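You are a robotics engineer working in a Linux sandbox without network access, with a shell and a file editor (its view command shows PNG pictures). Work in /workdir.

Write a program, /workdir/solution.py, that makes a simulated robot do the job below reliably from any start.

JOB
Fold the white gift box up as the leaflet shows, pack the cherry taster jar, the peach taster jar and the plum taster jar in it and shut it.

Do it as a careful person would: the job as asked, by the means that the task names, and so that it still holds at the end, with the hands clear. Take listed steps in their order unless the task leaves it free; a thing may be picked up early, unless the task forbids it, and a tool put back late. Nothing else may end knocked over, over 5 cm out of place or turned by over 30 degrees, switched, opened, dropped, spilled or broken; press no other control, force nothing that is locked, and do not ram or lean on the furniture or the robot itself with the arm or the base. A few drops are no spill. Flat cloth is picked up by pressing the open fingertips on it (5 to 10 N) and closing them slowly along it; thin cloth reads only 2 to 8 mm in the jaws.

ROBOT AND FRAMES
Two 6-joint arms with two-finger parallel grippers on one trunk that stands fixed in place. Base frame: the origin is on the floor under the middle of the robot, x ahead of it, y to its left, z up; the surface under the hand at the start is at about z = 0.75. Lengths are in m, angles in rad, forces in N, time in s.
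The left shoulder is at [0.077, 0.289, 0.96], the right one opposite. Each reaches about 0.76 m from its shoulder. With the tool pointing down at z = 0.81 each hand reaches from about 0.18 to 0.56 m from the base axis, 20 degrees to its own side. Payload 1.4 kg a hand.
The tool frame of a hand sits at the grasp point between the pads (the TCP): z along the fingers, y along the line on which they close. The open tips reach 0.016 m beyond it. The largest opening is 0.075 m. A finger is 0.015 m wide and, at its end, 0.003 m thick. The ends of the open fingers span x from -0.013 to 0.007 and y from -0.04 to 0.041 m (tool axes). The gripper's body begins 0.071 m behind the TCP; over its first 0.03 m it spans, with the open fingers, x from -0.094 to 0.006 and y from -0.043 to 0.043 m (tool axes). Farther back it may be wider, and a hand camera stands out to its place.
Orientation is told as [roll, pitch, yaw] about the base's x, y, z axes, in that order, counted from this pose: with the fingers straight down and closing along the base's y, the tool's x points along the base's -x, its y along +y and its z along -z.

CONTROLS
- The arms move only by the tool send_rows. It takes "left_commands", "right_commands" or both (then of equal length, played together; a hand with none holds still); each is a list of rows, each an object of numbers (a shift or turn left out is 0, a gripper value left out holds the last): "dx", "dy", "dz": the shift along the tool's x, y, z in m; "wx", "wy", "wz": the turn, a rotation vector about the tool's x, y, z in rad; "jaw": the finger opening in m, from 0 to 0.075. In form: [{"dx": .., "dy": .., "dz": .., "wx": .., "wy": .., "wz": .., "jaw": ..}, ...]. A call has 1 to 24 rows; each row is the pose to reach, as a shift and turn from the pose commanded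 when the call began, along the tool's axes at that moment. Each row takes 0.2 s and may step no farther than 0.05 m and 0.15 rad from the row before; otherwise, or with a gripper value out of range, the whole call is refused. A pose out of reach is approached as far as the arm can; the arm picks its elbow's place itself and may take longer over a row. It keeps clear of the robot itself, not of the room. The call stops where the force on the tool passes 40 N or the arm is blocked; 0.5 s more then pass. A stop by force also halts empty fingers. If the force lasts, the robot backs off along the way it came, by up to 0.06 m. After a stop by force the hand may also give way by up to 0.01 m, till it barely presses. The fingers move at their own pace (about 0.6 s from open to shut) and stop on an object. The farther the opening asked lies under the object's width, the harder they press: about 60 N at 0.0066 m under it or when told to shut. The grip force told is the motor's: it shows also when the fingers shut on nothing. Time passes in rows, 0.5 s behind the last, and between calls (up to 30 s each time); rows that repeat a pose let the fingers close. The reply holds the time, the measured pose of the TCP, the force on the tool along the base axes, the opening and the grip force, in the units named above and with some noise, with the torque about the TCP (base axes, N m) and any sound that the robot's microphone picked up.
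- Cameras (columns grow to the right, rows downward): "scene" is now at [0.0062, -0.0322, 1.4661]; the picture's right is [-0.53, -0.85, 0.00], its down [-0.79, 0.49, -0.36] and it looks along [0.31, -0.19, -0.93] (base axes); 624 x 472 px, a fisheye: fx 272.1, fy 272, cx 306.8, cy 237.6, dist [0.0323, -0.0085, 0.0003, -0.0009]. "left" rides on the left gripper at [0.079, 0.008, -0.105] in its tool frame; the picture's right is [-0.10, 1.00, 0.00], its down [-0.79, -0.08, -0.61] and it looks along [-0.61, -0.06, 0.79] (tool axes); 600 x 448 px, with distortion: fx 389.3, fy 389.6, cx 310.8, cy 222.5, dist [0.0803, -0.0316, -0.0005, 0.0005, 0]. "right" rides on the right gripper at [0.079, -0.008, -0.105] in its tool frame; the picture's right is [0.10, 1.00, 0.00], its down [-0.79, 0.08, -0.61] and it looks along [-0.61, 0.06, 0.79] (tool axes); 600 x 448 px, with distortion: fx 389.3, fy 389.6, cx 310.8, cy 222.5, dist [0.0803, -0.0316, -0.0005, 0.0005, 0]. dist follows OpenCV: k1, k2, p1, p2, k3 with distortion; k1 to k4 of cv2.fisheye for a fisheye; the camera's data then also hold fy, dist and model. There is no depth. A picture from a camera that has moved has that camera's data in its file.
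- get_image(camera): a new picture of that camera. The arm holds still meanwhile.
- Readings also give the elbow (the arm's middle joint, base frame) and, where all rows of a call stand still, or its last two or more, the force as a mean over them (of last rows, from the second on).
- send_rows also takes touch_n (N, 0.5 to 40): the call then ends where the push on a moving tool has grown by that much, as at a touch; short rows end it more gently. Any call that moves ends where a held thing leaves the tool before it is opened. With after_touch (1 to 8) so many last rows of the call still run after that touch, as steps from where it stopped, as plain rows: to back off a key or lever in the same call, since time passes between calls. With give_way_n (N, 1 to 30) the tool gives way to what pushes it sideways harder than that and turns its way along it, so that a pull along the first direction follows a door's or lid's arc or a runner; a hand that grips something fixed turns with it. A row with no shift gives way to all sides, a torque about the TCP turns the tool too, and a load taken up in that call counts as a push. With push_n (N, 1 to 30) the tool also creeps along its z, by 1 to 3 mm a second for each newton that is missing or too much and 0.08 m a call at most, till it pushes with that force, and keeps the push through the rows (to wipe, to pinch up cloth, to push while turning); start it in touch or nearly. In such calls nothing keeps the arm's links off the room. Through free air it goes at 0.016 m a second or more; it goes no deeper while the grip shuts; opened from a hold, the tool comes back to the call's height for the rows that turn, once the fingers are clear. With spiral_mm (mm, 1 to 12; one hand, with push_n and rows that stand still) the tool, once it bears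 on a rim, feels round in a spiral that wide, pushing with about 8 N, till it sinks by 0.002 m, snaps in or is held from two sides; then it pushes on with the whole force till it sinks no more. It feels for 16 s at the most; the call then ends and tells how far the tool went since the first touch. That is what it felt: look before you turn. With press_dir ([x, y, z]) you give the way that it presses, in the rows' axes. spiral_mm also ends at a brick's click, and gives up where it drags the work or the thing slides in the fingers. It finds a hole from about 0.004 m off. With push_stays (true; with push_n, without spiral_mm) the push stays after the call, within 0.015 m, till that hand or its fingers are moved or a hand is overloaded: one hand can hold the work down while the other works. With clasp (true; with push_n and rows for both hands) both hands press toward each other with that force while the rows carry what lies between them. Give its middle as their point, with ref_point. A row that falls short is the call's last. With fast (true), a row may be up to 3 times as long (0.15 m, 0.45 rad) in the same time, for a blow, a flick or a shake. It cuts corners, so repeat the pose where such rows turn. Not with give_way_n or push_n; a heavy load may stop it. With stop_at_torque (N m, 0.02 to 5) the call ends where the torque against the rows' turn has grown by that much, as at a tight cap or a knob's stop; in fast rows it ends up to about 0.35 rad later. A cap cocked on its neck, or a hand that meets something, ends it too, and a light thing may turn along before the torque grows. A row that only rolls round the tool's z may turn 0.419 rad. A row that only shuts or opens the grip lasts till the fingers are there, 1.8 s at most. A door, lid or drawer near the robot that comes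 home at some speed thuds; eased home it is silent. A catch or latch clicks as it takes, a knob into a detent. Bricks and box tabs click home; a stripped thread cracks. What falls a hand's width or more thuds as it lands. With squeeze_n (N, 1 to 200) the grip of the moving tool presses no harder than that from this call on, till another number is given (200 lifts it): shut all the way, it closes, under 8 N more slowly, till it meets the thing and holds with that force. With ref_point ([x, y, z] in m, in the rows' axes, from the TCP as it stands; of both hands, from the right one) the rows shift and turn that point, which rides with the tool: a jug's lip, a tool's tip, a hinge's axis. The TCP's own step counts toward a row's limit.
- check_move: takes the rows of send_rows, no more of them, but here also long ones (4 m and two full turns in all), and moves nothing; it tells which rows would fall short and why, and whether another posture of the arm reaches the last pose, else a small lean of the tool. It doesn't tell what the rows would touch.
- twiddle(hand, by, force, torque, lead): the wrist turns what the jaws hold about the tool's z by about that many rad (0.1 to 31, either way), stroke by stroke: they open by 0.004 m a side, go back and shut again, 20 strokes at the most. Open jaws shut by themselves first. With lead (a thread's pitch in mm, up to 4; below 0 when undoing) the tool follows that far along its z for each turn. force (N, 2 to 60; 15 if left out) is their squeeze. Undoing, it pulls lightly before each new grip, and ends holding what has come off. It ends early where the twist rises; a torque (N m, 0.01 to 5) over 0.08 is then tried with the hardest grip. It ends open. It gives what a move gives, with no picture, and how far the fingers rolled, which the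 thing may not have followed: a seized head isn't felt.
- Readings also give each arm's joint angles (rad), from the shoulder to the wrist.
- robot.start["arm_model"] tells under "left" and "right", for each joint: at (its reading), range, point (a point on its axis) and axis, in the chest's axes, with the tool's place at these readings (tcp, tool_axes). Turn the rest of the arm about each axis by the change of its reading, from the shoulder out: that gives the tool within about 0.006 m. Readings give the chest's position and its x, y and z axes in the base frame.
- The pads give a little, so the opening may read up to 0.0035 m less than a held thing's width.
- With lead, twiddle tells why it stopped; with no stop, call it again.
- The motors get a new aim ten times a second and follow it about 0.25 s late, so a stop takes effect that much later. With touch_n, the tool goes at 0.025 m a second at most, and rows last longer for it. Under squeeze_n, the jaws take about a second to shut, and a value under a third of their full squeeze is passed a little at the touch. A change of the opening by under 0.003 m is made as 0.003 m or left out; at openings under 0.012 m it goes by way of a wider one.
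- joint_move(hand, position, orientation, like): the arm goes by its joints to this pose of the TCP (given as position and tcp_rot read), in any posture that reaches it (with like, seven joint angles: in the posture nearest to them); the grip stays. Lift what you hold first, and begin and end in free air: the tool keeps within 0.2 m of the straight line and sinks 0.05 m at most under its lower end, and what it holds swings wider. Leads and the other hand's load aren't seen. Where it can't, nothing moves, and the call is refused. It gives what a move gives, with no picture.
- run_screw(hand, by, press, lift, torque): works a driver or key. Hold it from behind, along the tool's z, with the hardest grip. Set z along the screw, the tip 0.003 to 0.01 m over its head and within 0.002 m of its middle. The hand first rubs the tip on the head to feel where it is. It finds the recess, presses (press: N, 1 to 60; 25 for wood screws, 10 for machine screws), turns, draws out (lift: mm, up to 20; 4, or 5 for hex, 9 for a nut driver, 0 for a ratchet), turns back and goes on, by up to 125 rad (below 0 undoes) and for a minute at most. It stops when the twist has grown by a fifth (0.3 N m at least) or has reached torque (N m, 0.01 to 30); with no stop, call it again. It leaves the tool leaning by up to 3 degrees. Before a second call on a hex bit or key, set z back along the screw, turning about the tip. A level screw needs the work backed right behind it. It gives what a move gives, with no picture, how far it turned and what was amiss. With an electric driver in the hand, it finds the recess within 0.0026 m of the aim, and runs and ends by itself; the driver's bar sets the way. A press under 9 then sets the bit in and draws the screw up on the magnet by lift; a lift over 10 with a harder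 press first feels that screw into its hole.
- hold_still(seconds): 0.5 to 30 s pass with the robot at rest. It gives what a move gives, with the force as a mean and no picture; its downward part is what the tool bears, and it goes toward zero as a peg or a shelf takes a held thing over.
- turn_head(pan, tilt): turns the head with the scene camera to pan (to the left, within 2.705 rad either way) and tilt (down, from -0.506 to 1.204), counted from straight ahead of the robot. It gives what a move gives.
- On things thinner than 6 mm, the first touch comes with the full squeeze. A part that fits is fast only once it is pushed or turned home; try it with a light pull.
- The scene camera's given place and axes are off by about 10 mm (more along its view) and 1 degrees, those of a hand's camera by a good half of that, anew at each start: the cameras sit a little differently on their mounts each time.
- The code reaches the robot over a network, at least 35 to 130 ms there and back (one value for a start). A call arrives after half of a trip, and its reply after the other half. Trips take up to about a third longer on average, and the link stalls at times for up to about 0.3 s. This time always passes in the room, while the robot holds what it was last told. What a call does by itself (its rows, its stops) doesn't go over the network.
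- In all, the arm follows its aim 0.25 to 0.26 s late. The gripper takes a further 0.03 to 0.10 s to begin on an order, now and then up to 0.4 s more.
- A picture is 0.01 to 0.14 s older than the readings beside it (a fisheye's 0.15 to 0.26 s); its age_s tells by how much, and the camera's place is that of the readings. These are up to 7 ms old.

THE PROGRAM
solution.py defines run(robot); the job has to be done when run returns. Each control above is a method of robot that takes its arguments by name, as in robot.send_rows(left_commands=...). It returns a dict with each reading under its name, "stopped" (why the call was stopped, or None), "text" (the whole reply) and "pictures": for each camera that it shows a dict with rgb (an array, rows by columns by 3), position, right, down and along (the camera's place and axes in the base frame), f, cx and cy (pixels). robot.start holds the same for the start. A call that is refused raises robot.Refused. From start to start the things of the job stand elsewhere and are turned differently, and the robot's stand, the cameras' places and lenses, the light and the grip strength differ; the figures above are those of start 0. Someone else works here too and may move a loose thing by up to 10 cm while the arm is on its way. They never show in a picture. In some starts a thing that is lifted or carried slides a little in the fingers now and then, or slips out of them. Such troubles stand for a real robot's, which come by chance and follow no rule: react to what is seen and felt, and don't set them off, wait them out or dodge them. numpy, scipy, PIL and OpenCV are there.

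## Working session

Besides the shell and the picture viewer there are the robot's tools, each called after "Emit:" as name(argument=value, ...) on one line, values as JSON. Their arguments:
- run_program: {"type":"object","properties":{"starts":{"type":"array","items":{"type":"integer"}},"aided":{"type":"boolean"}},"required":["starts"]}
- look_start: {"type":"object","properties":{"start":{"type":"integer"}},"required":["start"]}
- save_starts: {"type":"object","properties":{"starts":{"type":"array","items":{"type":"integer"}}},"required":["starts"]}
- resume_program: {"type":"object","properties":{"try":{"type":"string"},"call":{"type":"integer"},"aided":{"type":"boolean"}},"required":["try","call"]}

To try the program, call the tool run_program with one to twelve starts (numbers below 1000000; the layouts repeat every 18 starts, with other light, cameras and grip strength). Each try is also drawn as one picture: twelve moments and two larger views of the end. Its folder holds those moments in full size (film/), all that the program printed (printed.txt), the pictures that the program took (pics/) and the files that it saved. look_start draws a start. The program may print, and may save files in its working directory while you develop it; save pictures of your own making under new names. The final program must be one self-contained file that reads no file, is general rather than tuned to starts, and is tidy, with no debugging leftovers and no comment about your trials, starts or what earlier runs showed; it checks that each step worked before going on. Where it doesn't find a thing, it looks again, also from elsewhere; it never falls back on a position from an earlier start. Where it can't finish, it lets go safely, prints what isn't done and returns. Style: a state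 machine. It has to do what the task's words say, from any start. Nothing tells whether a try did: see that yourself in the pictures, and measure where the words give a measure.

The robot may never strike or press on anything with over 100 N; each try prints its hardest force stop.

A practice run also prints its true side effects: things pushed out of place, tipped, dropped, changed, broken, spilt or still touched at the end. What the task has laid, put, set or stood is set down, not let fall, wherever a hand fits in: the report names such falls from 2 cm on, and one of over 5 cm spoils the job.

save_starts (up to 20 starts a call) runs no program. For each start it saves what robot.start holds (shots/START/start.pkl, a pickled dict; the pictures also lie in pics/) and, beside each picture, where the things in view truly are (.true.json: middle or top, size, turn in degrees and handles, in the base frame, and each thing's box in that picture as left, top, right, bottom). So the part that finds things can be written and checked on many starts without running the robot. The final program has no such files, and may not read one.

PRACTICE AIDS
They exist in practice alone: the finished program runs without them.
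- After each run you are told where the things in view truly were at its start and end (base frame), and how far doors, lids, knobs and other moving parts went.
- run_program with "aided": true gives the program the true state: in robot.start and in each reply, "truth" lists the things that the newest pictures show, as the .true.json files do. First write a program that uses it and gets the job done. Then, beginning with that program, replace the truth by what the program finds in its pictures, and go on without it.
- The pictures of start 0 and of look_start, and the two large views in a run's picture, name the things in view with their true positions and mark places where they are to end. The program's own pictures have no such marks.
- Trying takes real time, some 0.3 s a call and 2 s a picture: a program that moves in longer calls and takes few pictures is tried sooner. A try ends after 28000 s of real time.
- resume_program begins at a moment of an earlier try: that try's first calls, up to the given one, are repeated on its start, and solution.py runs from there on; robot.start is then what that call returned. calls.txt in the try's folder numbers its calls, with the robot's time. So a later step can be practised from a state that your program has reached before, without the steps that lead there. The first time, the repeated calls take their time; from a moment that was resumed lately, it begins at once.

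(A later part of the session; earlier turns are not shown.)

```bash
cd /workdir; ls; wc -l src/*.py; ls runs | tail -20
```

```text
__pycache__
exp
go.sh
last.sh
mk.sh
old
pics
runs
shots
show.sh
show2.sh
solution.py
src
src_073
src_074
start0
tools
view
    79 src/cal.py
    58 src/cam.py
   228 src/cell.py
   126 src/dbg.py
   108 src/find.py
   128 src/geo.py
   113 src/jobs.py
   256 src/kin.py
   157 src/look.py
   367 src/main.py
   395 src/motions.py
   205 src/plan.py
   124 src/rig.py
   120 src/rig0.py
   145 src/step.py
   112 src/trace.py
   175 src/track.py
  2896 total
072_start2
072_start3
072_start4
072_start5
072_start6
072_start7
072_start8
072_start9
073_start1
073_start11
073_start2
073_start3
074_start12
074_start3
074_start4
074_start8
075_start18
075_start24
075_start27
075_start28
```

```bash
cd /workdir; cat src/cell.py
```

```text
# ---------------------------------------------------------------- the robot at its table

class Cell:
    """The robot at its table, and what it knows of the things there."""

    def __init__(self, robot):
        self.rig = Rig(robot)
        self.arms = self.rig.arms
        self.box = Box(on_table(0.4, 0.15, 0))
        self.table = self.tray = self.leaflet = self.wanted = None
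        self.jars, self.palettes = {}, {arm: Palette() for arm in self.arms + [None]}

    @property
    def things(self):
        """What the hands and the box must keep clear of."""
        jars = [Slab(*foot[:2], 0, 0, 0, foot[2] - TABLE + JAR_HEIGHT, JAR_RADIUS) for name, foot in self.jars.items() if name != self.wanted]
        return [thing for thing in (self.tray, self.leaflet) if thing] + jars

    def inside_table(self, pts):
        """How far inside the table's near and right edges points lie."""
        return rotate(inv(self.table), pts - self.table[:3, 3])[..., :2].min(-1)

    def bare(self, pts):
        """Which points at the table's level are sure to be on the table and before the leaflet."""
        before_leaflet = apply(self.leaflet.back, pts)[:, 0] < -self.leaflet.half[0] - 0.01
        return (self.inside_table(pts) > 0.01) & before_leaflet & (norm(pts[:, :2]) < 0.9)

    def seat_room(self, seats):
        """The room that the box would have on some seats, from other things and from the table's edge."""
        pts = apply(seats, self.box.local().rim())
        return np.concatenate([gap_among(pts, ROBOT_BODY + self.things) / (15 * MM), self.inside_table(pts[..., :4, :]) / (20 * MM)], -1)

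    def seat_lack(self, seats):
        """What speaks against seats for the box: their distance and their lack of room."""
        now = self.box.seat()
        away = np.c_[seats[:, :2, 3] - now[:2, 3], 0.22 * (seats[:, :2, 0] - now[:2, 0])] / 0.15
        return np.c_[away, -away, lack(self.seat_room(seats))]

    def stops_toward(self, goal, share):
        """Seats, told from the present one, that lead the box part of the way to a goal and round what lies between."""
        seat = self.box.seat()
        places = [place_of(seat)]
        way = share * np.r_[goal[:2, 3] - seat[:2, 3], wrap(heading(goal) - heading(seat))]
        detours = vec(*np.mgrid[-0.09:0.091:0.015, -0.09:0.091:0.015], 0).reshape(-1, 3)
        for t in np.linspace(0, 1, 4 + int(abs(way[2])))[1:]:
            options = places[0] + t * way + detours
            passed = places[-1] + np.linspace(0.25, 1, 4)[:, None, None] * (options - places[-1])
            cost = cost_of(lack(self.seat_room(on_table(*np.moveaxis(passed, -1, 0))))).sum(0) + (norm(detours) / 0.01) ** 2
            places.append(options[cost.argmin()] if t < 1 or share < 1 else places[0] + way)
        return list(inv(seat) @ on_table(*np.transpose(places)))

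    def plan_move(self, goal):
        """A plan that takes the box to a seat, or as far toward it as the hands can at once; or None."""
        spin = abs(wrap(heading(goal) - heading(self.box.seat())))
        for share in np.array([1, 0.5, 0.25]) / max(1, spin / (1.0 if self.box["back"] < 35 else 2.2)):
            for motions in move_jobs(self.box, self.stops_toward(goal, share)):
                choice = Job(self, *motions).best()
                if choice.room > 0.4:
                    return choice

    # Moving

    def travel(self, arm, goal, jaw=None, keep_other=True):
        """Bring an arm to joint angles through free air."""
        jaw, arm.trim = arm.jaw if jaw is None else jaw, np.zeros(6)
        for _ in range(3):
            self.rig.settle(arm)
            if abs(arm.aims[:6] + arm.bend(goal) - goal).max() < 1e-3 and arm.jaw == jaw:
                return
            way = route(arm, goal, jaw, self.rig.other(arm), self.box, self.things)
            if way is None and not keep_other:
                self.park(self.rig.other(arm))
                return self.travel(arm, goal, jaw)
            if way is None:
                raise Trouble("no free way for the %s arm" % arm.side)
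            self.rig.move(arm, way, [arm.jaw, jaw, jaw])
            if abs(arm.q - goal).max() < 0.04:
                return
            arm.astray = True
        raise Trouble("the %s arm is held up" % arm.side)

    def upper_first(self):
        return sorted(self.arms, key=lambda arm: -arm.tool[2, 3])

    def park(self, *arms):
        for arm in arms:
            side = np.sign(arm.chain.point[0, 1])
            self.travel(arm, arm.solve(pose(turn(side * 0.6 * EZ) @ DOWN, [0.25, side * 0.43, TABLE + 0.24]))[0])

    def back_out(self, arm, jaw):
        """Let go where the hand is, and draw it back along its fingers as far as the arm reaches."""
        q, leeway = arm.solve(backed(arm.tool, np.linspace(0, 70 * MM, 8)))
        jaw, arm.trim = 0 if arm.laden else max(jaw, arm.gap), np.zeros(6)
        self.rig.move(arm, arm.q, jaw, rest=3)
        self.rig.move(arm, q[:max(1, int(np.cumprod(leeway > 0).sum()))], jaw, speed=0.08)

    def joints(self, choice):
        return [arm.solve(self.box.seat() @ np.array([key.T for key in keys]))[0] for arm, keys in zip(choice.arms, choice.keys)]

    def approach(self, choice):
        """Bring the hand that begins a plan to its first key; gives its arm."""
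        joints, (first, second) = self.joints(choice), choice.arms
        if len(joints) == 1 or room_between(both_balls(first, joints[0], WIDE), standing(second)).min() < 1.5:
            self.park(second)
        hand = min(moments(choice.keys)[0])
        self.travel(choice.arms[hand], joints[hand][0], choice.keys[hand][0].jaw, keep_other=False)
        return choice.arms[hand]

    def perform(self, choice):
        """Play a plan's keys; after a stop the hands let go and back out."""
        seat, joints, begun = self.box.seat(), self.joints(choice), []

        def manner(moment):
            hand, i = min(moment.items())
            pace = choice.keys[hand][i].pace
            return list(moment), pace, i == 0, i * bool(pace["rest"])

        try:
            for (hands, pace, arriving, _), group in groupby(moments(choice.keys), manner):
                group, motions = list(group), {}
                for hand in hands:
                    arm, steps = choice.arms[hand], [moment[hand] for moment in group]
                    keys = [choice.keys[hand][i] for i in steps]
                    if arriving:
                        self.travel(arm, joints[hand][0], keys[0].jaw)
                        begun.append(hand)
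                    else:
                        motions[arm] = joints[hand][steps], [key.jaw for key in keys], np.array([key.load(seat) for key in keys])
                if motions and not self.rig.move_together(motions, **pace) and self.rig.reply["stopped"]:
                    raise Trouble("a move was stopped: %s" % self.rig.reply["stopped"])
                if keys[-1].box:
                    self.box = keys[-1].box.at(seat @ keys[-1].box.T)
        except Trouble:
            for hand in sorted(begun, reverse=True):
                self.back_out(choice.arms[hand], choice.keys[hand][-1].jaw)
            raise

    # Looking

    def clear_postures(self, arm, targets, distance):
        """Postures in free air from which a hand's camera points at one of some targets."""
        q = viewpoints(arm, targets, distance, len(targets))
        side = np.sign(arm.chain.point[0, 1]) * (balls(arm, q, arm.jaw)[:, :OUTER, 1] - targets[:, 1].mean())
        q = q[np.argsort(side.min(1) < -0.05, kind="stable")[:max(30, min(200, (side.min(1) > -0.05).sum()))]]
        q = q[free_room(arm, q, arm.jaw, self.rig.other(arm), self.box, self.things).min(1) > 4]
        return q[np.argsort(norm((q - arm.q) * JOINT_WEIGHTS) + RANDOM.random(len(q)))]

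    def viewpoint(self, arm, names, states):
        """A posture from which a hand's camera shows much of the box in some states, and of some panels above all; or None."""
        targets = self.box.spot("floor", 0, 15, 30) + 0.02 * RANDOM.normal(size=(4000, 3))
        q = self.clear_postures(arm, targets, (0.28, 0.38))[:40]
        fingers = Sight(arm.lens, arm.tool @ arm.mount, np.c_[balls(arm, arm.q, arm.gap), RADII])
        weights = np.array([3 if p.name in names else 0.5 for p in PANELS])
        edges = lambda box, q: np.bincount(edge_rows(box.at(self.box.T), fingers, arm.tool_at(q) @ arm.mount)[0], minlength=len(PANELS))
        return max(q, key=lambda q: sum(weights @ np.sqrt(edges(box, q)) for box in states), default=None)

    def shapes(self, arms):
        """Pictures from some hands and from the head, ready for finding the box."""
        return [Shape(self.rig.sight(arm), self.bare, self.palettes[arm]) for arm in arms + [None]]

    def glance(self, names, states):
        """Bring the free hands to where they see the box well, and take pictures."""
        looking = []
        for arm in self.upper_first():
            goal = None if arm.laden else self.viewpoint(arm, names, states)
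            if goal is None:
                self.park(arm)
            else:
                self.travel(arm, goal, keep_other=bool(looking))
                looking.append(arm)
        return self.shapes(looking)

    def level_at(self, p):
        """The point under p on the table, on the tray or on the box's floor."""
        within = lambda seat, half: (abs(apply(inv(seat), p)[:2]) < half).all()
        height = 4 * MM * within(self.tray.seat, self.tray.half) or CARD * within(self.box.seat(), [0.09, 0.05])
        return np.r_[p[:2], TABLE + height]

    def survey_table(self):
        """Find the table's edges, the leaflet, the tray and the jars in a picture of the scene camera; gives the picture."""
        self.park(*self.arms[::-1])
        sight = self.rig.sight()
        self.table, (share, tray) = find_table(sight)[1], find_tray(sight)
        if share < 0.3:
            raise Trouble("the tray isn't in view")
        foot = find_leaflet(sight, self.table)[1]
        self.tray = Slab(*tray[:2, 3], heading(tray), *TRAY[:2], TRAY[2])
        self.leaflet = Slab(*apply(foot, [LEAFLET[1] / 2, 0, 0])[:2], heading(foot), *LEAFLET[[1, 0, 2]])
        self.jars = {name: find_jar(sight, name, self.level_at(tray[:3, 3]), 0.16)[1] for name in LIDS}
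        return sight

    def calibrate(self):
        """Learn the arms' and cameras' errors from pictures of the flat blank."""
        survey = Survey(self.arms, self.box)
        for arm in self.arms:
            arm.error = Arm.USUAL.copy()
            target = apply(self.box.T, RANDOM.uniform([-0.1, -0.03, 0], [0.1, 0.12, 0], (5000, 3)))
            q = viewpoints(arm, target, (0.24, 0.33), len(target))
            q = q[free_room(arm, q, WIDE, self.rig.other(arm), self.box, self.things).min(1) > 4]
            if len(q) < 14:
                raise Trouble("the %s camera can't be brought over the blank" % arm.side)
            chosen = [q[norm(q - np.median(q, 0)).argmin()]]
            while len(chosen) < 14:
                chosen.append(q[norm((q[:, None] - chosen) * JOINT_WEIGHTS).min(1).argmax()])
            for goal in chosen:
                self.travel(arm, goal, WIDE)
                sight = self.rig.sight(arm)
                if survey.add(arm, sight):
                    Shape(sight, self.bare, self.palettes[arm]).teach(survey.box)
                    if len(survey.shots[arm]) in (1, 3):
                        survey.solve()
                if len(survey.shots[arm]) == 9:
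                    break
            if len(survey.shots[arm]) < 5:
                raise Trouble("the %s camera doesn't find the blank" % arm.side)
            survey.solve()
            survey.add_fingertips(arm)
            self.park(arm)
        survey.solve()
        sight = self.rig.sight()
        if apart(find_blank(sight)[1], self.box.T) > 15 * MM:
            raise Trouble("the blank was moved while it was measured")
        self.box = survey.box
        result = fit(self.box, [sight], np.zeros(6), np.zeros(len(PANELS)), [np.repeat([0.02, 0.015], 3)], (12, 8, 4, 3, 2))
        self.rig.scene_error, sight.T = difference(result.cameras[0], sight.view.T), result.cameras[0]
        Shape(sight, self.bare, self.palettes[None]).teach(self.box)
```

```bash
cd /workdir; cat src/main.py
```

```text
# ---------------------------------------------------------------- the job, step by step

class Step:
    """A piece of folding: when it is due, how it is done, the angles that it should leave, and seats that suit both arms.

    Its seat has to suit the jobs ahead as well, and a step that latches a tab should end with a click.
    """

    def __init__(self, title, due, job, outcome, seats, tries=5, ahead=lambda box: [], latches=False):
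        self.title, self.due, self.job, self.outcome, self.seats = title, due, job, outcome, seats
        self.tries, self.ahead, self.latches = tries, ahead, latches


def side_wall(side, angles):
    return dict(zip([(name, side) for name in ("outer", "top", "inner")], angles))


def latched(side):
    """The angles that a latched side wall holds."""
    return {**side_wall(side, (90, 86, 94)), ("front ear", side): 89.5, ("back ear", side): 89.5, "front": 90, "back": 90}


def rolled(box, side):
    return box["outer", side] > 78 and box["top", side] + box["inner", side] > 155


def eared(box):
    return max(box[name, side] for name in ("front ear", "back ear") for side in (1, -1)) > 40


SIDES = {1: "right", -1: "left"}
SLOTS = np.array([0, -44, 44]) * MM
FLAT_SEATS = [(0.39, 0.05, 23), (0.38, 0.08, -147)]
EAR_SEATS = [(0.385, 0.11, -88)]
ROLL_SEATS = {1: [(0.37, 0.09, -74)], -1: [(0.40, -0.02, -86)]}
LID_SEATS = [(0.395, 0.0, -86), (0.39, 0.05, -122)]
JAR_SEATS = [(0.40, 0.03, -128), (0.40, 0.05, -55)]


def ear_step(wall, side):
    ear = (wall + " ear", side)
    return Step("fold the %s %s in" % (SIDES[side], ear[0]), lambda box: box[ear] < 76 and not rolled(box, side),
                lambda box: ear_job(box, wall, side), {ear: 88}, EAR_SEATS)


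def tilt_step(side):
    return Step("raise the %s side wall" % SIDES[side], lambda box: box["outer", side] < 14,
                lambda box: tilt_job(box, side), {("outer", side): 21}, EAR_SEATS)


def roll_step(side):
    return Step("roll the %s side wall over" % SIDES[side], lambda box: not rolled(box, side),
                lambda box: roll_job(box, side), latched(side), ROLL_SEATS[side], tries=8, latches=True)


def wing_step(side):
    return Step("fold the %s wing" % SIDES[side], lambda box: box["lid"] < 40 and box["wing", side] < 52,
                lambda box: wing_job(box, side), {("wing", side): 67}, LID_SEATS)


def crimp_step(side):
    return Step("crease the %s wing" % SIDES[side], lambda box: box["lid"] < 40 and box["wing", side] < 84,
                lambda box: crimp_wing_job(box, side), {("wing", side): 88}, LID_SEATS)


FOLDING = [
    Step("lift the floor off the table", lambda box: box["front"] < 14 and box["back"] < 5, pry_job, {"back": 8}, FLAT_SEATS, tries=7,
         ahead=lambda box: [raise_back_job(pried(box, 38)), raise_front_job(pried(box, 0))]),
    Step("raise the front wall", lambda box: box["front"] < 14, raise_front_job, {"front": 25}, FLAT_SEATS, tries=6),
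    Step("raise the back wall", lambda box: box["back"] < 35, raise_back_job, {"back": 48}, FLAT_SEATS),
    Step("crease the front wall", lambda box: box["front"] < (60 if eared(box) else 80), crease_front_job,
         {"front": 87, ("front ear", 1): -14, ("front ear", -1): -14}, FLAT_SEATS),
    Step("crease the back wall", lambda box: box["back"] < (55 if eared(box) else 76), crease_back_job,
         {"back": 85, ("back ear", 1): -7, ("back ear", -1): -7}, [(0.45, 0.11, -14), (0.49, 0.06, -155)]),
    *[ear_step(wall, side) for side in SIDES for wall in ("front", "back")],
    *map(tilt_step, SIDES), *map(roll_step, SIDES)]

SHUTTING = [
    *map(wing_step, SIDES),
    Step("fold the tuck", lambda box: box["lid"] < 40 and box["tuck"] < 28, tuck_job, {"tuck": 39}, LID_SEATS),
    Step("crease the tuck", lambda box: box["lid"] < 40 and box["tuck"] < 58, crimp_tuck_job, {"tuck": 70}, LID_SEATS),
    *map(crimp_step, SIDES),
    Step("shut the lid", lambda box: box["lid"] < 85, shut_job, {"lid": 90, "tuck": 89, ("wing", 1): 89, ("wing", -1): 89}, LID_SEATS)]


class State(Enum):
    SURVEY = auto()
    CALIBRATE = auto()
    INSPECT = auto()
    PLAN = auto()
    RESEAT = auto()
    FOLD = auto()
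    SEEK_JAR = auto()
    PICK_JAR = auto()
    PLACE_JAR = auto()
    RECOVER = auto()
    FINISH = auto()
    END = auto()


class Packer(Cell):
    """The state machine: each state is a method that does one thing and names the next state."""

    def __init__(self, robot):
        super().__init__(robot)
        self.calibrated, self.packed, self.clicked, self.counts = False, {}, set(), Counter()
        self.step = self.choice = self.pickup = None
        self.loose, self.others, self.goals = [], [], {}

    def run(self, state=State.SURVEY):
        while state is not State.END:
            state = self.advance(state)
        print("Not done: " + "; ".join(self.left()) if self.left() else "The box is folded, packed and shut.")

    def advance(self, state):
        try:
            return getattr(self, "on_" + state.name.lower())()
        except (Trouble, self.rig.robot.Refused) as trouble:
            print("%s: %s" % (state.name.lower(), trouble))
            if state is State.FINISH:
                return State.END
            return State.FINISH if self.worn_out(str(trouble), 6) or self.worn_out("troubles", 25) else State.RECOVER

    def due(self, steps):
        """Those of some steps that are still to do; a tab that wasn't heard to click is pressed a few more times."""
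        unheard = lambda step: step.latches and step not in self.clicked and self.counts[step] < 4
        untried = lambda step: step in SHUTTING and not self.counts[step]
        return [step for step in steps if step.due(self.box) or unheard(step) or untried(step)]

    def left(self):
        titles = lambda steps: [step.title for step in self.due(steps)]
        return titles(FOLDING) + ["pack the %s jar" % name for name in LIDS if name not in self.packed] + titles(SHUTTING)

    def worn_out(self, what, most):
        self.counts[what] += 1
        return self.counts[what] > most

    def disturbed(self, shapes):
        """Whether some pictures speak against the box's known place; after two alarms in a row the close looks are trusted."""
        if stays(shapes, self.box) or self.worn_out("alarms", 2):
            del self.counts["alarms"]
        return "alarms" in self.counts

    def on_survey(self):
        self.rig.scene_error = np.zeros(6)
        self.rig.take(self.rig.robot.turn_head(pan=0.15 + 0.25 * (self.counts["surveys"] % 3 - 1) * bool(self.counts["surveys"]), tilt=1.2))
        if self.worn_out("surveys", 5):
            return State.FINISH
        share, seat = find_blank(self.survey_table())
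        self.box = Box(seat)
        return State.CALIBRATE if share > 0.4 else State.SURVEY

    def on_calibrate(self):
        self.calibrate()
        self.survey_table()
        self.calibrated = True
        return State.PLAN

    def spreads(self, box, wide):
        """How far each crease may be from what is expected of it."""
        spread = {p.name: 18 if wide else 8 if abs(box[p.name]) > 3 else 2.5 for p in PANELS[1:]}
        spread["lid"] = max(spread["lid"], 6 * (box["back"] > 30))
        for step in self.clicked:
            spread.update(dict.fromkeys(step.outcome, 1.5))
        spread.update(dict.fromkeys(self.loose, 55))
        return np.r_[1e-3, list(spread.values())] * DEG

    def overlook(self, expected, spread):
        """The box as the scene camera shows it, if need be with the arms out of the way; else as it is expected."""
        for anywhere in (False, True):
            if anywhere:
                self.park(*self.upper_first())
            result = locate(self.shapes([]), expected, spread, self.others, anywhere)
            if result.share > 0.45 and result.found.sum() > 25:
                return result.box
        return expected

    def on_inspect(self):
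        """Look at the box, from the head and then from new places with the hands, until the pictures agree on its state."""
        expected, lost = self.box.folded({name: angle for step in self.clicked for name, angle in step.outcome.items()}), True
        for attempt in range(6):
            spread = self.spreads(expected, attempt > 2 or self.counts[self.step] > 1)
            if lost:
                self.box = self.overlook(expected, spread)
            shapes = self.glance(self.loose, [self.box] + self.others[:1])
            result = locate(shapes, expected.at(self.box.T), spread, self.others + [self.box], attempt > 1)
            lost = result.share < 0.45
            if not lost:
                self.box = result.box
            if result.share > 0.6 - 0.03 * attempt and (attempt > 1 or all(map(result.shows, self.loose[:1]))):
                for shape in shapes:
                    shape.teach(self.box)
                self.loose, self.others = [], []
                return State.PLAN
        raise Trouble("the box can't be made out")

    def delivery(self):
        """A free place on the box's floor for the next jar, clear of wings and tuck, and how far aside of it the jar is lowered."""
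        taken = np.array([foot[0] for foot in self.packed.values()] + [1.0])
        x = next((x for x in SLOTS if abs(taken - x).min() > 25 * MM), SLOTS[-1])
        neighbour = taken[abs(taken - x).argmin()]
        clearance = (50 + 3 * self.counts["drops", self.wanted]) * MM - abs(x - neighbour)
        return vec(x, -4 * MM, CARD), np.sign(x - neighbour) * np.clip(clearance, 0, 14 * MM)

    def way_to(self, motions, seats, picky=False):
        """The best plan for some motions: where the box is or, if that is poor, on a seat that is much better."""
        job = Job(self, *motions)
        here = job.best()
        if not seats or here.good and not picky:
            return here
        far = job.best([(x, y, yaw * DEG) for x, y, yaw in seats], np.array([0.08, 0.1, 0.45]))
        if not far.good:
            far = cheapest(far, job.best([(0.4, 0.12, yaw) for yaw in (-2.4, -0.8, 0.8, 2.4)], np.array([0.14, 0.18, 0.9])))
        here = cheapest(here, job.brought_here(far))
        cheaper = far.cost + 3 < 0.7 * here.cost and far.room > min(here.room, 0.4)
        roomier = far.good and not here.good and far.room > here.room + 0.12
        return far if roomier or cheaper and (picky or not here.good) else here

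    def on_plan(self):
        """Find the next piece of work and a way to do it, where the box is or on a better seat."""
        self.wanted, self.step = None, next(iter(self.due(FOLDING + SHUTTING)), None)
        if self.step not in FOLDING and len(self.packed) < len(LIDS):
            self.wanted = next(name for name in LIDS if name not in self.packed)
            title, seats, picky = "pack the %s jar" % self.wanted, JAR_SEATS, False
            if any(arm.laden for arm in self.arms):
                jobs, state = [[Ferry(self.box, None, *self.delivery(), (self.pickup.x[0],) * 2)]], State.PLACE_JAR
            else:
                jobs, state = [[Ferry(self.box, self.jars[self.wanted], *self.delivery())]], State.PICK_JAR
        elif self.step:
            title, seats, picky, state = self.step.title, self.step.seats, self.counts[self.step] > 1, State.FOLD
            jobs = self.step.ahead(self.box) * (self.counts["moves", title] < 5 and not self.counts[self.step]) + [self.step.job(self.box)]
        else:
            return State.FINISH
        for motions in jobs:
            self.choice = self.way_to(motions, self.goals.get(title, seats) * (self.counts["moves", title] < 9), picky)
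            if apart(self.choice.seat, self.box.seat()) > MM:
                self.goals[title] = [place_of(self.choice.seat) / [1, 1, DEG]]
                self.counts["moves", title] += 1
                return State.RESEAT
        if self.choice.room < 0:
            raise Trouble("no way to " + title)
        return state

    def on_reseat(self):
        self.wanted = None
        choice = self.plan_move(self.choice.seat)
        if choice is None:
            return State.PLAN
        if not self.disturbed(self.shapes([self.approach(choice)])):
            self.perform(choice)
        return State.INSPECT

    def on_fold(self):
        step, before, clicks = self.step, self.box, self.rig.clicks
        if self.disturbed(self.shapes([self.approach(self.choice)])):
            return State.INSPECT
        if self.worn_out(step, step.tries):
            return State.FINISH
        self.clicked.discard(step)
        self.loose, self.others = list(step.outcome), [before] + part_way(before, step.outcome)
        try:
            self.perform(self.choice)
        finally:
            self.box = before.folded(step.outcome)
            if step.latches and self.rig.clicks > clicks:
                self.clicked.add(step)
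                self.loose, self.others = [], []
        return State.INSPECT

    def see_jar(self, sight, around, span, least=0.45):
        """Whether a picture shows the wanted jar near a place, where it need not show as clearly; then its foot is noted."""
        score, foot = find_jar(sight, self.wanted, self.level_at(around), span)
        seen = score > least or score > 0.15 and norm((foot - around)[:2]) < 12 * MM
        if seen:
            self.jars[self.wanted] = find_jar(sight, self.wanted, self.level_at(foot), 0.04)[1]
        return seen

    def in_box(self):
        """Count the wanted jar as packed if it was last seen standing in the box."""
        foot = apply(inv(self.box.seat()), self.jars[self.wanted])
        if (abs(foot[:2]) < [0.075, 0.04]).all():
            self.packed[self.wanted] = foot
            del self.jars[self.wanted]
        return self.wanted in self.packed

    def on_seek_jar(self):
        """Look for the wanted jar all over the table, and then from close by at the likely places."""
        if self.worn_out(("searches", self.wanted), 6):
            return State.FINISH
        self.park(*self.upper_first())
        last, sight = self.jars[self.wanted], self.rig.sight()
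        self.see_jar(sight, last, 0.14) or self.see_jar(sight, vec(0.43, -0.03, 0), 0.36, 0.3)
        for place in (self.jars[self.wanted], self.box.T[:3, 3], last, (last + self.box.T[:3, 3]) / 2):
            arm = self.arms[int(place[1] < 0.1)]
            q = self.clear_postures(arm, place + 0.02 * RANDOM.normal(size=(4000, 3)), (0.25, 0.33))
            if len(q):
                self.travel(arm, min(q, key=lambda q: (arm.tool_at(q) @ arm.mount)[2, 2]), keep_other=False)
                if self.see_jar(self.rig.sight(arm), place, 0.14):
                    self.in_box()
                    return State.INSPECT
        return State.SEEK_JAR

    def on_pick_jar(self):
        choice, planned = self.choice, self.jars[self.wanted]
        arm = self.approach(choice)
        if not self.see_jar(self.rig.sight(arm), planned, 0.06):
            return State.SEEK_JAR
        if self.worn_out(("picks", self.wanted), 8):
            return State.FINISH
        if norm(self.jars[self.wanted] - planned) > 15 * MM:
            return State.PLAN
        self.pickup = Choice(Job(self, Ferry(self.box, self.jars[self.wanted], None)), choice.arms, choice.x, choice.cost)
        self.perform(self.pickup)
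        arm.laden = holds_jar(arm)
        return State.PLAN if arm.laden else State.SEEK_JAR

    def on_place_jar(self):
        arm, slot = self.approach(self.choice), apply(self.box.seat(), self.delivery()[0])
        arm.laden = holds_jar(arm)
        if not arm.laden:
            return State.SEEK_JAR
        if self.disturbed(self.shapes([arm])):
            return State.INSPECT
        self.counts["drops", self.wanted] += 1
        self.perform(self.choice)
        arm.laden, self.jars[self.wanted] = False, slot
        return State.PLAN if self.see_jar(self.rig.sight(arm), slot, 0.05) and self.in_box() else State.SEEK_JAR

    def on_recover(self):
        """Get the hands out of whatever went wrong, and look again."""
        for arm in self.upper_first():
            arm.laden = arm.laden and holds_jar(arm)
            try:
                self.park(arm)
            except Trouble:
                self.back_out(arm, arm.jaw)
        return State.INSPECT if self.calibrated else State.SURVEY

    def on_finish(self):
        """Put back a jar that is still held, and take the hands away."""
        for arm in self.arms:
            if arm.laden:
                keys = Job(self, Ferry(self.box, self.jars[self.wanted], None)).keys(np.r_[self.pickup.x[:-3], 0, 0, 0])[0][::-1]
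                q = arm.solve(on_table(0, 0, 0) @ np.array([key.T for key in keys]))[0]
                self.travel(arm, q[0], keep_other=False)
                for goal, key in zip(q[1:], keys[1:]):
                    self.rig.move(arm, goal, key.jaw, speed=0.05, rest=4)
                arm.laden = False
        self.park(*self.upper_first())
        return State.END


def holds_jar(arm):
    return 33 * MM < arm.gap < 48 * MM


def part_way(box, outcome):
    """States in which a step may leave a side flap that it didn't get home."""
    sides = [name[1] for name in outcome if name[0] == "inner"]
    curls = [(0, 0), (15, 15), (28, 38), (41, 63), (60, 70), (95, 65)]
    return [box.folded(side_wall(side, (outer, *curl))) for side in sides for outer in range(10, 91, 10) for curl in curls]


def run(robot):
    Packer(robot).run()
```

```bash
cd /workdir; cat src/plan.py src/step.py
```

```text
# ---------------------------------------------------------------- room to move

# Balls (x, z or x, y, z, then radius) that fill a finger and the rest of a hand, in the tool frame.
FINGER = np.array([(-3.5, 13.5, 2), (3.5, 13.5, 2), (-10, 6, 2.5), (3.5, 6, 2.5), (-17, -3, 3), (-7, -3, 3), (3, -3, 3),
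                   (-26, -13, 4), (-12, -13, 4), (2, -13, 4), (-37, -24, 6), (-18, -24, 6), (0, -24, 6),
                   (-55, -38, 8), (-37, -38, 8), (-19, -38, 8), (-2, -38, 8),
                   (-88, -54, 12), (-67, -52, 12), (-45, -54, 12), (-23, -54, 12), (-2, -54, 12)]) * MM
BODY = np.array([(x, y, -76, 19) for x in (-80, -44, -8) for y in (-28, 0, 28)]
                + [(-44, 0, -110, 33), (-44, 0, -150, 34), (0, 0, -122, 9), (22, 0, -122, 9), (44, 0, -122, 9),
                   (84, 0, -112, 27)]) * MM
HAND = np.vstack([np.c_[FINGER[:, 0], s * FINGER[:, 2], FINGER[:, 1:]] for s in (1, -1)] + [BODY])
LOAD = np.array([0, 0, 11, 29]) * MM
OPENING = np.outer(np.repeat([0.5, -0.5, 0], [len(FINGER), len(FINGER), len(BODY)]), EY)
RADII = np.r_[HAND[:, 3], np.array([37, 40] + [42] * 10 + [45]) * MM].astype(np.float32)
DEPTH = np.r_[TIP[2] - HAND[:, 2], [0.2] * 4]
OUTER = len(DEPTH)
NEED = np.clip(2 * MM + 0.08 * DEPTH, 2 * MM, 14 * MM).astype(np.float32)
COARSE = np.flatnonzero((RADII > 7 * MM) | (RADII < 2.2 * MM))


def balls(arm, q, jaw, base=None):
    """The centres of the balls that fill an arm, from its fingertips back to its foot."""
    T, P, axes = arm.chain.forward(q)
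    foot, shoulder, elbow, wrist, bend = np.moveaxis(P, -2, 0)[:5]
    back, steps = np.cross(unit(wrist - elbow), axes[..., 2, :]), np.linspace(0, 1, 5)
    links = [2 * bend - apply(T, arm.chain.wrist), bend] + [wrist + t * (elbow - wrist + back * 50 * MM) for t in steps]
    links += [elbow + t * (shoulder - elbow) for t in steps] + [foot]
    hand = apply(T, HAND[:, :3] + np.asarray(jaw)[..., None, None] * OPENING)
    centres = np.concatenate([hand, np.stack(links, -2)], -2).astype(np.float32)
    return apply((arm.base() if base is None else base).astype(np.float32), centres)


def both_balls(arm, q, jaw, give=0):
    """An arm's balls as they truly lie and as the robot is told; both must keep clear of the other arm's."""
    return np.array([balls(arm, q, jaw), balls(arm, q - arm.bend(q) + give, jaw, np.eye(4))])


def standing(arm):
    return both_balls(arm, arm.q[None], arm.gap, arm.chain.inverse(arm.aim)[0] - arm.chain.inverse(arm.reading)[0])


class Slab:
    """An obstacle: an upright block, or with a radius a round thing."""

    def __init__(self, x, y, yaw, length, width, top, radius=0.0):
        self.seat, self.half, self.top, self.radius = on_table(x, y, yaw), np.array([length, width]) / 2, top, radius
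        self.back = inv(self.seat).astype(np.float32)

    def distance(self, pts):
        """How far points (3 by n) are from the block."""
        d = self.back[:3, :3] @ pts + self.back[:3, 3:]
        outside = lambda d: np.sqrt((np.maximum(d, 0) ** 2).sum(0)) + np.minimum(d.max(0), 0)
        return outside(np.array([outside(abs(d[:2]) - self.half[:, None].astype(np.float32)) - self.radius, d[2] - self.top]))


ROBOT_BODY = [Slab(0, 0, 0, 0.32, 0.84, 0.15), Slab(0, 0, 0, 0.12, 0.12, 0.8)]


def columns(pts):
    return np.ascontiguousarray(pts.reshape(-1, 3).T, np.float32)


def gap_among(pts, obstacles):
    flat = columns(pts)
    return np.min([slab.distance(flat) for slab in obstacles] + [np.ones_like(flat[0])], 0).reshape(pts.shape[:-1])


# A room is a clearance in units of its need: 1 is the least that is comfortable.

def room_at(centres, box, seat, touched=(), depth=0):
    """The outer balls' room at the box; the fingers' ends may touch some panels."""
    local = apply(inv(seat).astype(np.float32), centres[:, :OUTER])
    gap = box.distance(columns(local), touched, np.tile(DEPTH < depth, len(local)))
    return (gap.reshape(-1, OUTER) - RADII[:OUTER]) / NEED


def room_around(centres, things):
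    """The outer balls' room at things on the table and, true or told, at the robot's body."""
    outer = centres[..., :OUTER, :]
    gap = np.minimum(gap_among(outer[0], things), gap_among(outer, ROBOT_BODY).min(0))
    return (gap - RADII[:OUTER]) / (NEED + 6 * MM)


def room_between(a, b):
    """The room of one arm's coarse balls from the other arm."""
    a, b, radii = a[..., COARSE, :], b[..., COARSE, :], RADII[COARSE]
    squares = -2 * a @ np.swapaxes(b, -1, -2)
    squares += (a * a).sum(-1)[..., None] + 1e-6
    squares += (b * b).sum(-1)[..., None, :]
    gaps = np.sqrt(squares, out=squares)
    gaps -= radii[:, None]
    return (gaps.min(-2).min(0) - radii) / (14 * MM)


def free_room(arm, q, jaw, other, box, things):
    """The rooms of an arm's postures among all that stands still."""
    centres = both_balls(arm, q, jaw)
    near = np.minimum(room_at(centres[0], box.local(), box.seat()), room_around(centres, things))
    trunk = (gap_among(centres[1, :, OUTER:], ROBOT_BODY[1:]) - RADII[OUTER:]) / (12 * MM)
    rooms = [near, room_between(standing(other), centres), trunk]
    if arm.laden:
        jar = apply(arm.tool_at(q), LOAD[:3])
        gap = np.minimum(box.local().distance(columns(apply(inv(box.seat()), jar))), gap_among(jar, things))
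        rooms.append((gap[:, None] - LOAD[3]) / (8 * MM))
    return np.hstack(rooms)


def lack(room):
    """Shortfalls for rooms: a mild one below 1.6 and a steep one below 0.8."""
    return np.concatenate([1.6 - room, 4 * (0.8 - room)], -1)


def cost_of(shortfalls):
    return (np.maximum(shortfalls, 0) ** 2).sum(-1)


def newton_step(value, slope, damping, least, most):
    """The bounded, damped step that does most for linearised shortfalls."""
    near = value > -0.3 * abs(slope).sum(1)
    value, slope = value[near], slope[near]
    step, held = np.zeros(len(least)), np.zeros(len(least), bool)
    for share in (1, 0.6, 0.6, 0.6, 0.5, 0.5):
        active = value + slope @ step > 0
        pull = slope[active].T @ (value + slope @ step)[active] + damping * step
        held = ((step <= least) & (pull > 0)) | ((step >= most) & (pull < 0))
        step = np.clip(step - share * np.linalg.solve(slope[active].T @ slope[active] + np.diag(damping + 1e9 * held), pull), least, most)
    return step


def descend(shortfalls, x, lo, hi, rounds):
    """Lower the cost from each row of x; every round goes on with only so many of the best."""
    span = hi - lo
    probes = np.vstack([np.zeros(len(span)), np.diag(span)[span > 0] * 1e-3])
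    tries = [dict(cost=np.inf, next=row, damping=1.0) for row in x]
    for count in rounds:
        tries = sorted(tries, key=lambda t: t["cost"])[:count]
        values = shortfalls(np.vstack([t["next"] + probes for t in tries])).reshape(len(tries), len(probes), -1)
        for t, value in zip(tries, values):
            cost = cost_of(value[0])
            t["damping"] *= 0.5 if cost < t["cost"] else 5
            if cost < t["cost"]:
                t.update(cost=cost, x=t["next"], value=value[0], slope=(value[1:] - value[0]).T / 1e-3)
            least, most = ((bound - t["x"])[span > 0] / span[span > 0] for bound in (lo, hi))
            step = newton_step(t["value"], t["slope"], t["damping"] * (20 * t["cost"] + 5), least, most)
            t["next"] = t["x"] + step @ probes[1:] / 1e-3
    best = min(tries, key=lambda t: t["cost"])
    return best["x"], best["cost"]


JOINT_WEIGHTS = np.array([2, 2, 2, 1, 1, 0.7])


def route(arm, goal, jaw, other, box, things):
    """Three legs that lead an arm through free air to a goal, with more room the farther from both ends; or None.

    The fingers change their opening on the middle leg.
    """
    ends, gaps = np.array([arm.q, goal]), np.array([arm.gap, max(arm.gap, jaw), arm.gap if arm.laden else jaw])

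    def judge(vias, count=10):
        stops = np.concatenate([np.tile(ends[0], (len(vias), 1, 1)), vias.reshape(-1, 2, 6), np.tile(goal, (len(vias), 1, 1))], 1)
        legs = np.diff(stops, axis=1)
        q = (stops[:, :-1, None] + np.linspace(0, 1, count + 1)[1:, None] * legs[:, :, None]).reshape(-1, 6)
        room = free_room(arm, q, np.tile(np.repeat(gaps, count), len(vias)), other, box, things)
        margin = np.minimum(0.06 * norm((q - ends[:, None]) * JOINT_WEIGHTS).min(0), 25 * MM)
        tight = np.c_[2 * lack(room), 0.3 * (4 - room), (margin[:, None] - (room[:, :OUTER] - 1) * NEED) / (8 * MM)].reshape(len(vias), -1)
        length = (legs * JOINT_WEIGHTS).reshape(len(vias), -1)
        return np.c_[tight, length, -length], tight.max(), room.min()

    lo, hi = np.tile(arm.chain.lo + 0.15, 2), np.tile(arm.chain.hi - 0.15, 2)
    least = min(0.4, free_room(arm, ends, gaps[::2], other, box, things).min() - 0.3)
    vias = straight = (np.array([[2, 1], [1, 2]]) @ ends).ravel() / 3
    for spread, tolerated in ((0.3, 0.3), (0.7, 2.5), (1.2, np.inf), (None, np.inf)):
        _, tight, room = judge(vias[None], 40)
        if tight < tolerated and room > least:
            return np.vstack([vias.reshape(2, 6), goal])
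        if spread:
            tries = np.clip(np.vstack([vias, straight + spread * RANDOM.normal(size=(40, 12))]), lo, hi)
            vias = descend(lambda x: judge(x)[0], tries[np.argsort(cost_of(judge(tries)[0]))], lo, hi, [3] * 2 + [1] * 5)[0]


def tool_turn(lean_x, lean_y, roll):
    """A tool rolled about the vertical, its fingers then swung toward x and y by these angles."""
    return turn(vec(lean_y, -lean_x, 0)) @ turn(vec(0, 0, roll)) @ DOWN


def placed(R, p, point=TIP):
    """The tool pose that has a point of the tool at p."""
    return pose(R, p - rotate(R, point))


def backed(T, distance):
    return shifted(T, -np.asarray(distance)[..., None] * T[..., :3, 2])


GAZE = unit([-0.42, 0, 0.91])


def viewpoints(arm, target, distance, count):
    """Random reachable postures whose camera has the target in the clear part of its picture."""
    R = tool_turn(*RANDOM.uniform(-1.1, 1.1, (2, count)), RANDOM.uniform(-np.pi, np.pi, count))
    q, leeway = arm.solve(placed(R, target, arm.mount[:3, 3] + GAZE * RANDOM.uniform(*distance, (count, 1))))
    return q[leeway > 0.15]


# ---------------------------------------------------------------- planning a step for one or two hands

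class Key:
    """A pose of a hand in the frame of the box's seat, for many candidate plans at once.

    Keys are played by stage; those of two hands in the same stage are played together.
    """

    def __init__(self, stage, T, jaw, box, force=np.zeros(3), touched=(), depth=30 * MM, torque=np.zeros(3), gap=None,
                 speed=0.1, rest=0, **options):
        self.stage, self.T, self.jaw, self.box, self.touched, self.depth = stage, T, jaw, box, touched, depth
        self.force, self.torque = (np.broadcast_to(v, T.shape[:-2] + (3,)) for v in (force, torque))
        self.gap, self.fixed = np.broadcast_to(jaw if gap is None else gap, T.shape[:-2]), False
        self.pace = dict(speed=speed, rest=rest, **options)

    def load(self, seat):
        return np.concatenate([rotate(seat, self.force), rotate(seat, self.torque)], -1)


def moments(all_keys):
    """The keys in their order; each moment tells for the hands that move which of their keys they go to."""
    order = []
    for stage in sorted({key.stage for keys in all_keys for key in keys}):
        lists = [[(hand, i) for i, key in enumerate(keys) if key.stage == stage] for hand, keys in enumerate(all_keys)]
        order += [dict(pairs) for pairs in zip(*filter(None, lists))]
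    return order


class Job:
    """What the hands do in one step, the holding hand first, and the search for the details of their motions.

    A plan is a row of numbers: those of each motion, then the x, y and yaw of the box's seat.
    """

    def __init__(self, cell, *motions):
        self.cell, self.motions = cell, motions
        self.lo, self.hi = np.array([b for m in motions for b in m.bounds], float).T
        self.cuts = np.cumsum([len(m.bounds) for m in motions])

    def keys(self, x):
        """The keys of one plan, or without repetitions those of many."""
        all_keys = [m.keys(*part) for m, part in zip(self.motions, np.split(x.T, self.cuts))]
        if x.ndim > 1:
            all_keys = [list(dict.fromkeys(keys)) for keys in all_keys]
        for key in all_keys[-1]:
            if key.fixed:
                key.T = inv(on_table(*x.T[-3:])) @ key.T
        return all_keys

    def reach(self, arm, seats, keys):
        """An arm's joint angles at its keys, how far they give there, and the room that is left to its limits."""
        T, load = seats @ np.array([key.T for key in keys]), np.array([key.load(seats) for key in keys])
        q, leeway = arm.solve(T)
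        levers = arm.levers(q)
        give = (levers * load[..., None, :]).sum(-1) / STIFFNESS
        lag, tips = norm((levers[..., :3] * give[..., None]).sum(-2)), apply(T, TIP)
        borne = np.where(tips[..., 2] < TABLE + 10 * MM, self.cell.inside_table(tips) / (8 * MM), 9)
        jumps = abs(np.diff(q, axis=0)).max(2) * np.array([[a.fixed == b.fixed] for a, b in zip(keys, keys[1:])])
        return q, give, np.vstack([leeway / 0.07, arm.leeway(q + give) / 0.07, (78 * MM - lag) / (7 * MM), borne, (1.3 - jumps) / 0.25]).T

    def rooms(self, arms, x):
        """All the room that plans leave, and what else speaks against them."""
        seats, all_keys = on_table(*x[:, -3:].T), self.keys(x)
        rooms, centres, now, seen = [], [], {}, set()
        for arm, keys in zip(arms, all_keys):
            q, give, room = self.reach(arm, seats, keys)
            centres.append(both_balls(arm, q, np.array([key.gap for key in keys]), give))
            rooms += [room, room_around(centres[-1], self.cell.things).min(0)]
        for moment in moments(all_keys):
            for hand, i in moment.items():
                now[hand] = all_keys[hand][i], centres[hand][:, i]
            box = all_keys[hand][i].box or box
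            for key, at in now.values():
                if (id(key.T), key.gap.flat[0], id(box)) not in seen:
                    rooms.append(room_at(at[0], box, seats, key.touched, key.depth))
                    seen.add((id(key.T), key.gap.flat[0], id(box)))
            if len(now) == 2:
                rooms.append(room_between(now[0][1], now[1][1]))
        flaws = self.motions[0].strain(*all_keys)
        for m, part in zip(self.motions, np.split(x.T, self.cuts)):
            flaws = flaws + m.flaws(*part)
            rooms += [np.transpose([room]) for room in m.rooms(*part)]
        return np.hstack(rooms), np.transpose(flaws)

    def shortfalls(self, arms, x, lo, hi):
        rooms, flaws = self.rooms(arms, x)
        flaws = np.c_[flaws, (2 * (2 * x - lo - hi) / (hi - lo + 1e-6))[:, -3:]]
        return np.c_[lack(rooms), flaws, -flaws, self.cell.seat_lack(on_table(*x[:, -3:].T))]

    def guesses(self, arms, lo, hi, count):
        """Random plans that are within easy reach: for each of some seats the best few of many draws for each hand."""
        seats = RANDOM.uniform(lo[-3:], hi[-3:], (400, 3))
        seats = seats[np.argsort(cost_of(self.cell.seat_lack(on_table(*seats.T))))[:40]]
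        x = RANDOM.uniform(lo, hi, (1600, len(lo)))
        x[:, -3:] = np.repeat(seats, 40, 0)
        parts, total = [], 0
        for arm, keys, part in zip(arms, self.keys(x), np.split(x, self.cuts, 1)):
            cost = cost_of(lack(self.reach(arm, on_table(*x[:, -3:].T), keys)[2])).reshape(40, 40)
            best = (np.argsort(cost)[:, :5] + 40 * np.arange(40)[:, None]).ravel()
            parts.append(part[best])
            total = total + cost.ravel()[best]
        x = np.hstack(parts + [np.repeat(seats, 5, 0)])[np.argsort(total)[:100]]
        return x[np.argsort(cost_of(self.shortfalls(arms, x, lo, hi)))[:count]]

    def search(self, arms, place, span, rounds, first=None):
        """A plan for these arms, with the box's seat within a span of a place."""
        lo, hi = np.r_[self.lo, place - span], np.r_[self.hi, place + span]
        x = self.guesses(arms, lo, hi, rounds[0]) if first is None else [np.clip(first, lo, hi)]
        return Choice(self, arms, *descend(lambda x: self.shortfalls(arms, x, lo, hi), x, lo, hi, rounds))

    def best(self, places=None, span=np.zeros(3), effort=2):
        """Search at each place with each arm in each part; search again while the best plan is cramped; then polish it."""
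        rounds, arms = [5] * 3 + [3] * 3 + [1] * 3, self.cell.arms
        orders = [order for order in (arms, arms[::-1]) if all(arm.laden == m.laden for arm, m in zip(order, self.motions))]
        trials = [(order, np.array(place), span) for order in orders for place in places or [place_of(self.cell.box.seat())]]
        if not trials:
            raise Trouble("no hand is free")
        found = [self.search(*trial, rounds) for trial in trials]
        for _ in range(effort):
            first = cheapest(*found)
            for i in np.argsort([choice.cost for choice in found])[:2]:
                if first.room < 1 and found[i].cost < 4 * first.cost + 50:
                    found[i] = cheapest(found[i], self.search(*trials[i], rounds))
        i = np.argmin([choice.cost for choice in found])
        return self.search(*trials[i], [1] * 8, found[i].x)

    def brought_here(self, choice):
        """A plan for another seat, fitted to where the box is."""
        return self.search(choice.arms, place_of(self.cell.box.seat()), np.zeros(3), [1] * 10, choice.x)


def cheapest(*choices):
    return min(choices, key=lambda choice: choice.cost)


class Choice:
    """A job with its details settled."""

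    def __init__(self, job, arms, x, cost):
        self.job, self.arms, self.x, self.cost = job, arms, x, cost
        self.room = job.rooms(arms, x[None])[0].min()
        self.seat, self.keys = on_table(*x[-3:]), job.keys(x)
        self.good = self.room > 0.5 and cost < 40
```

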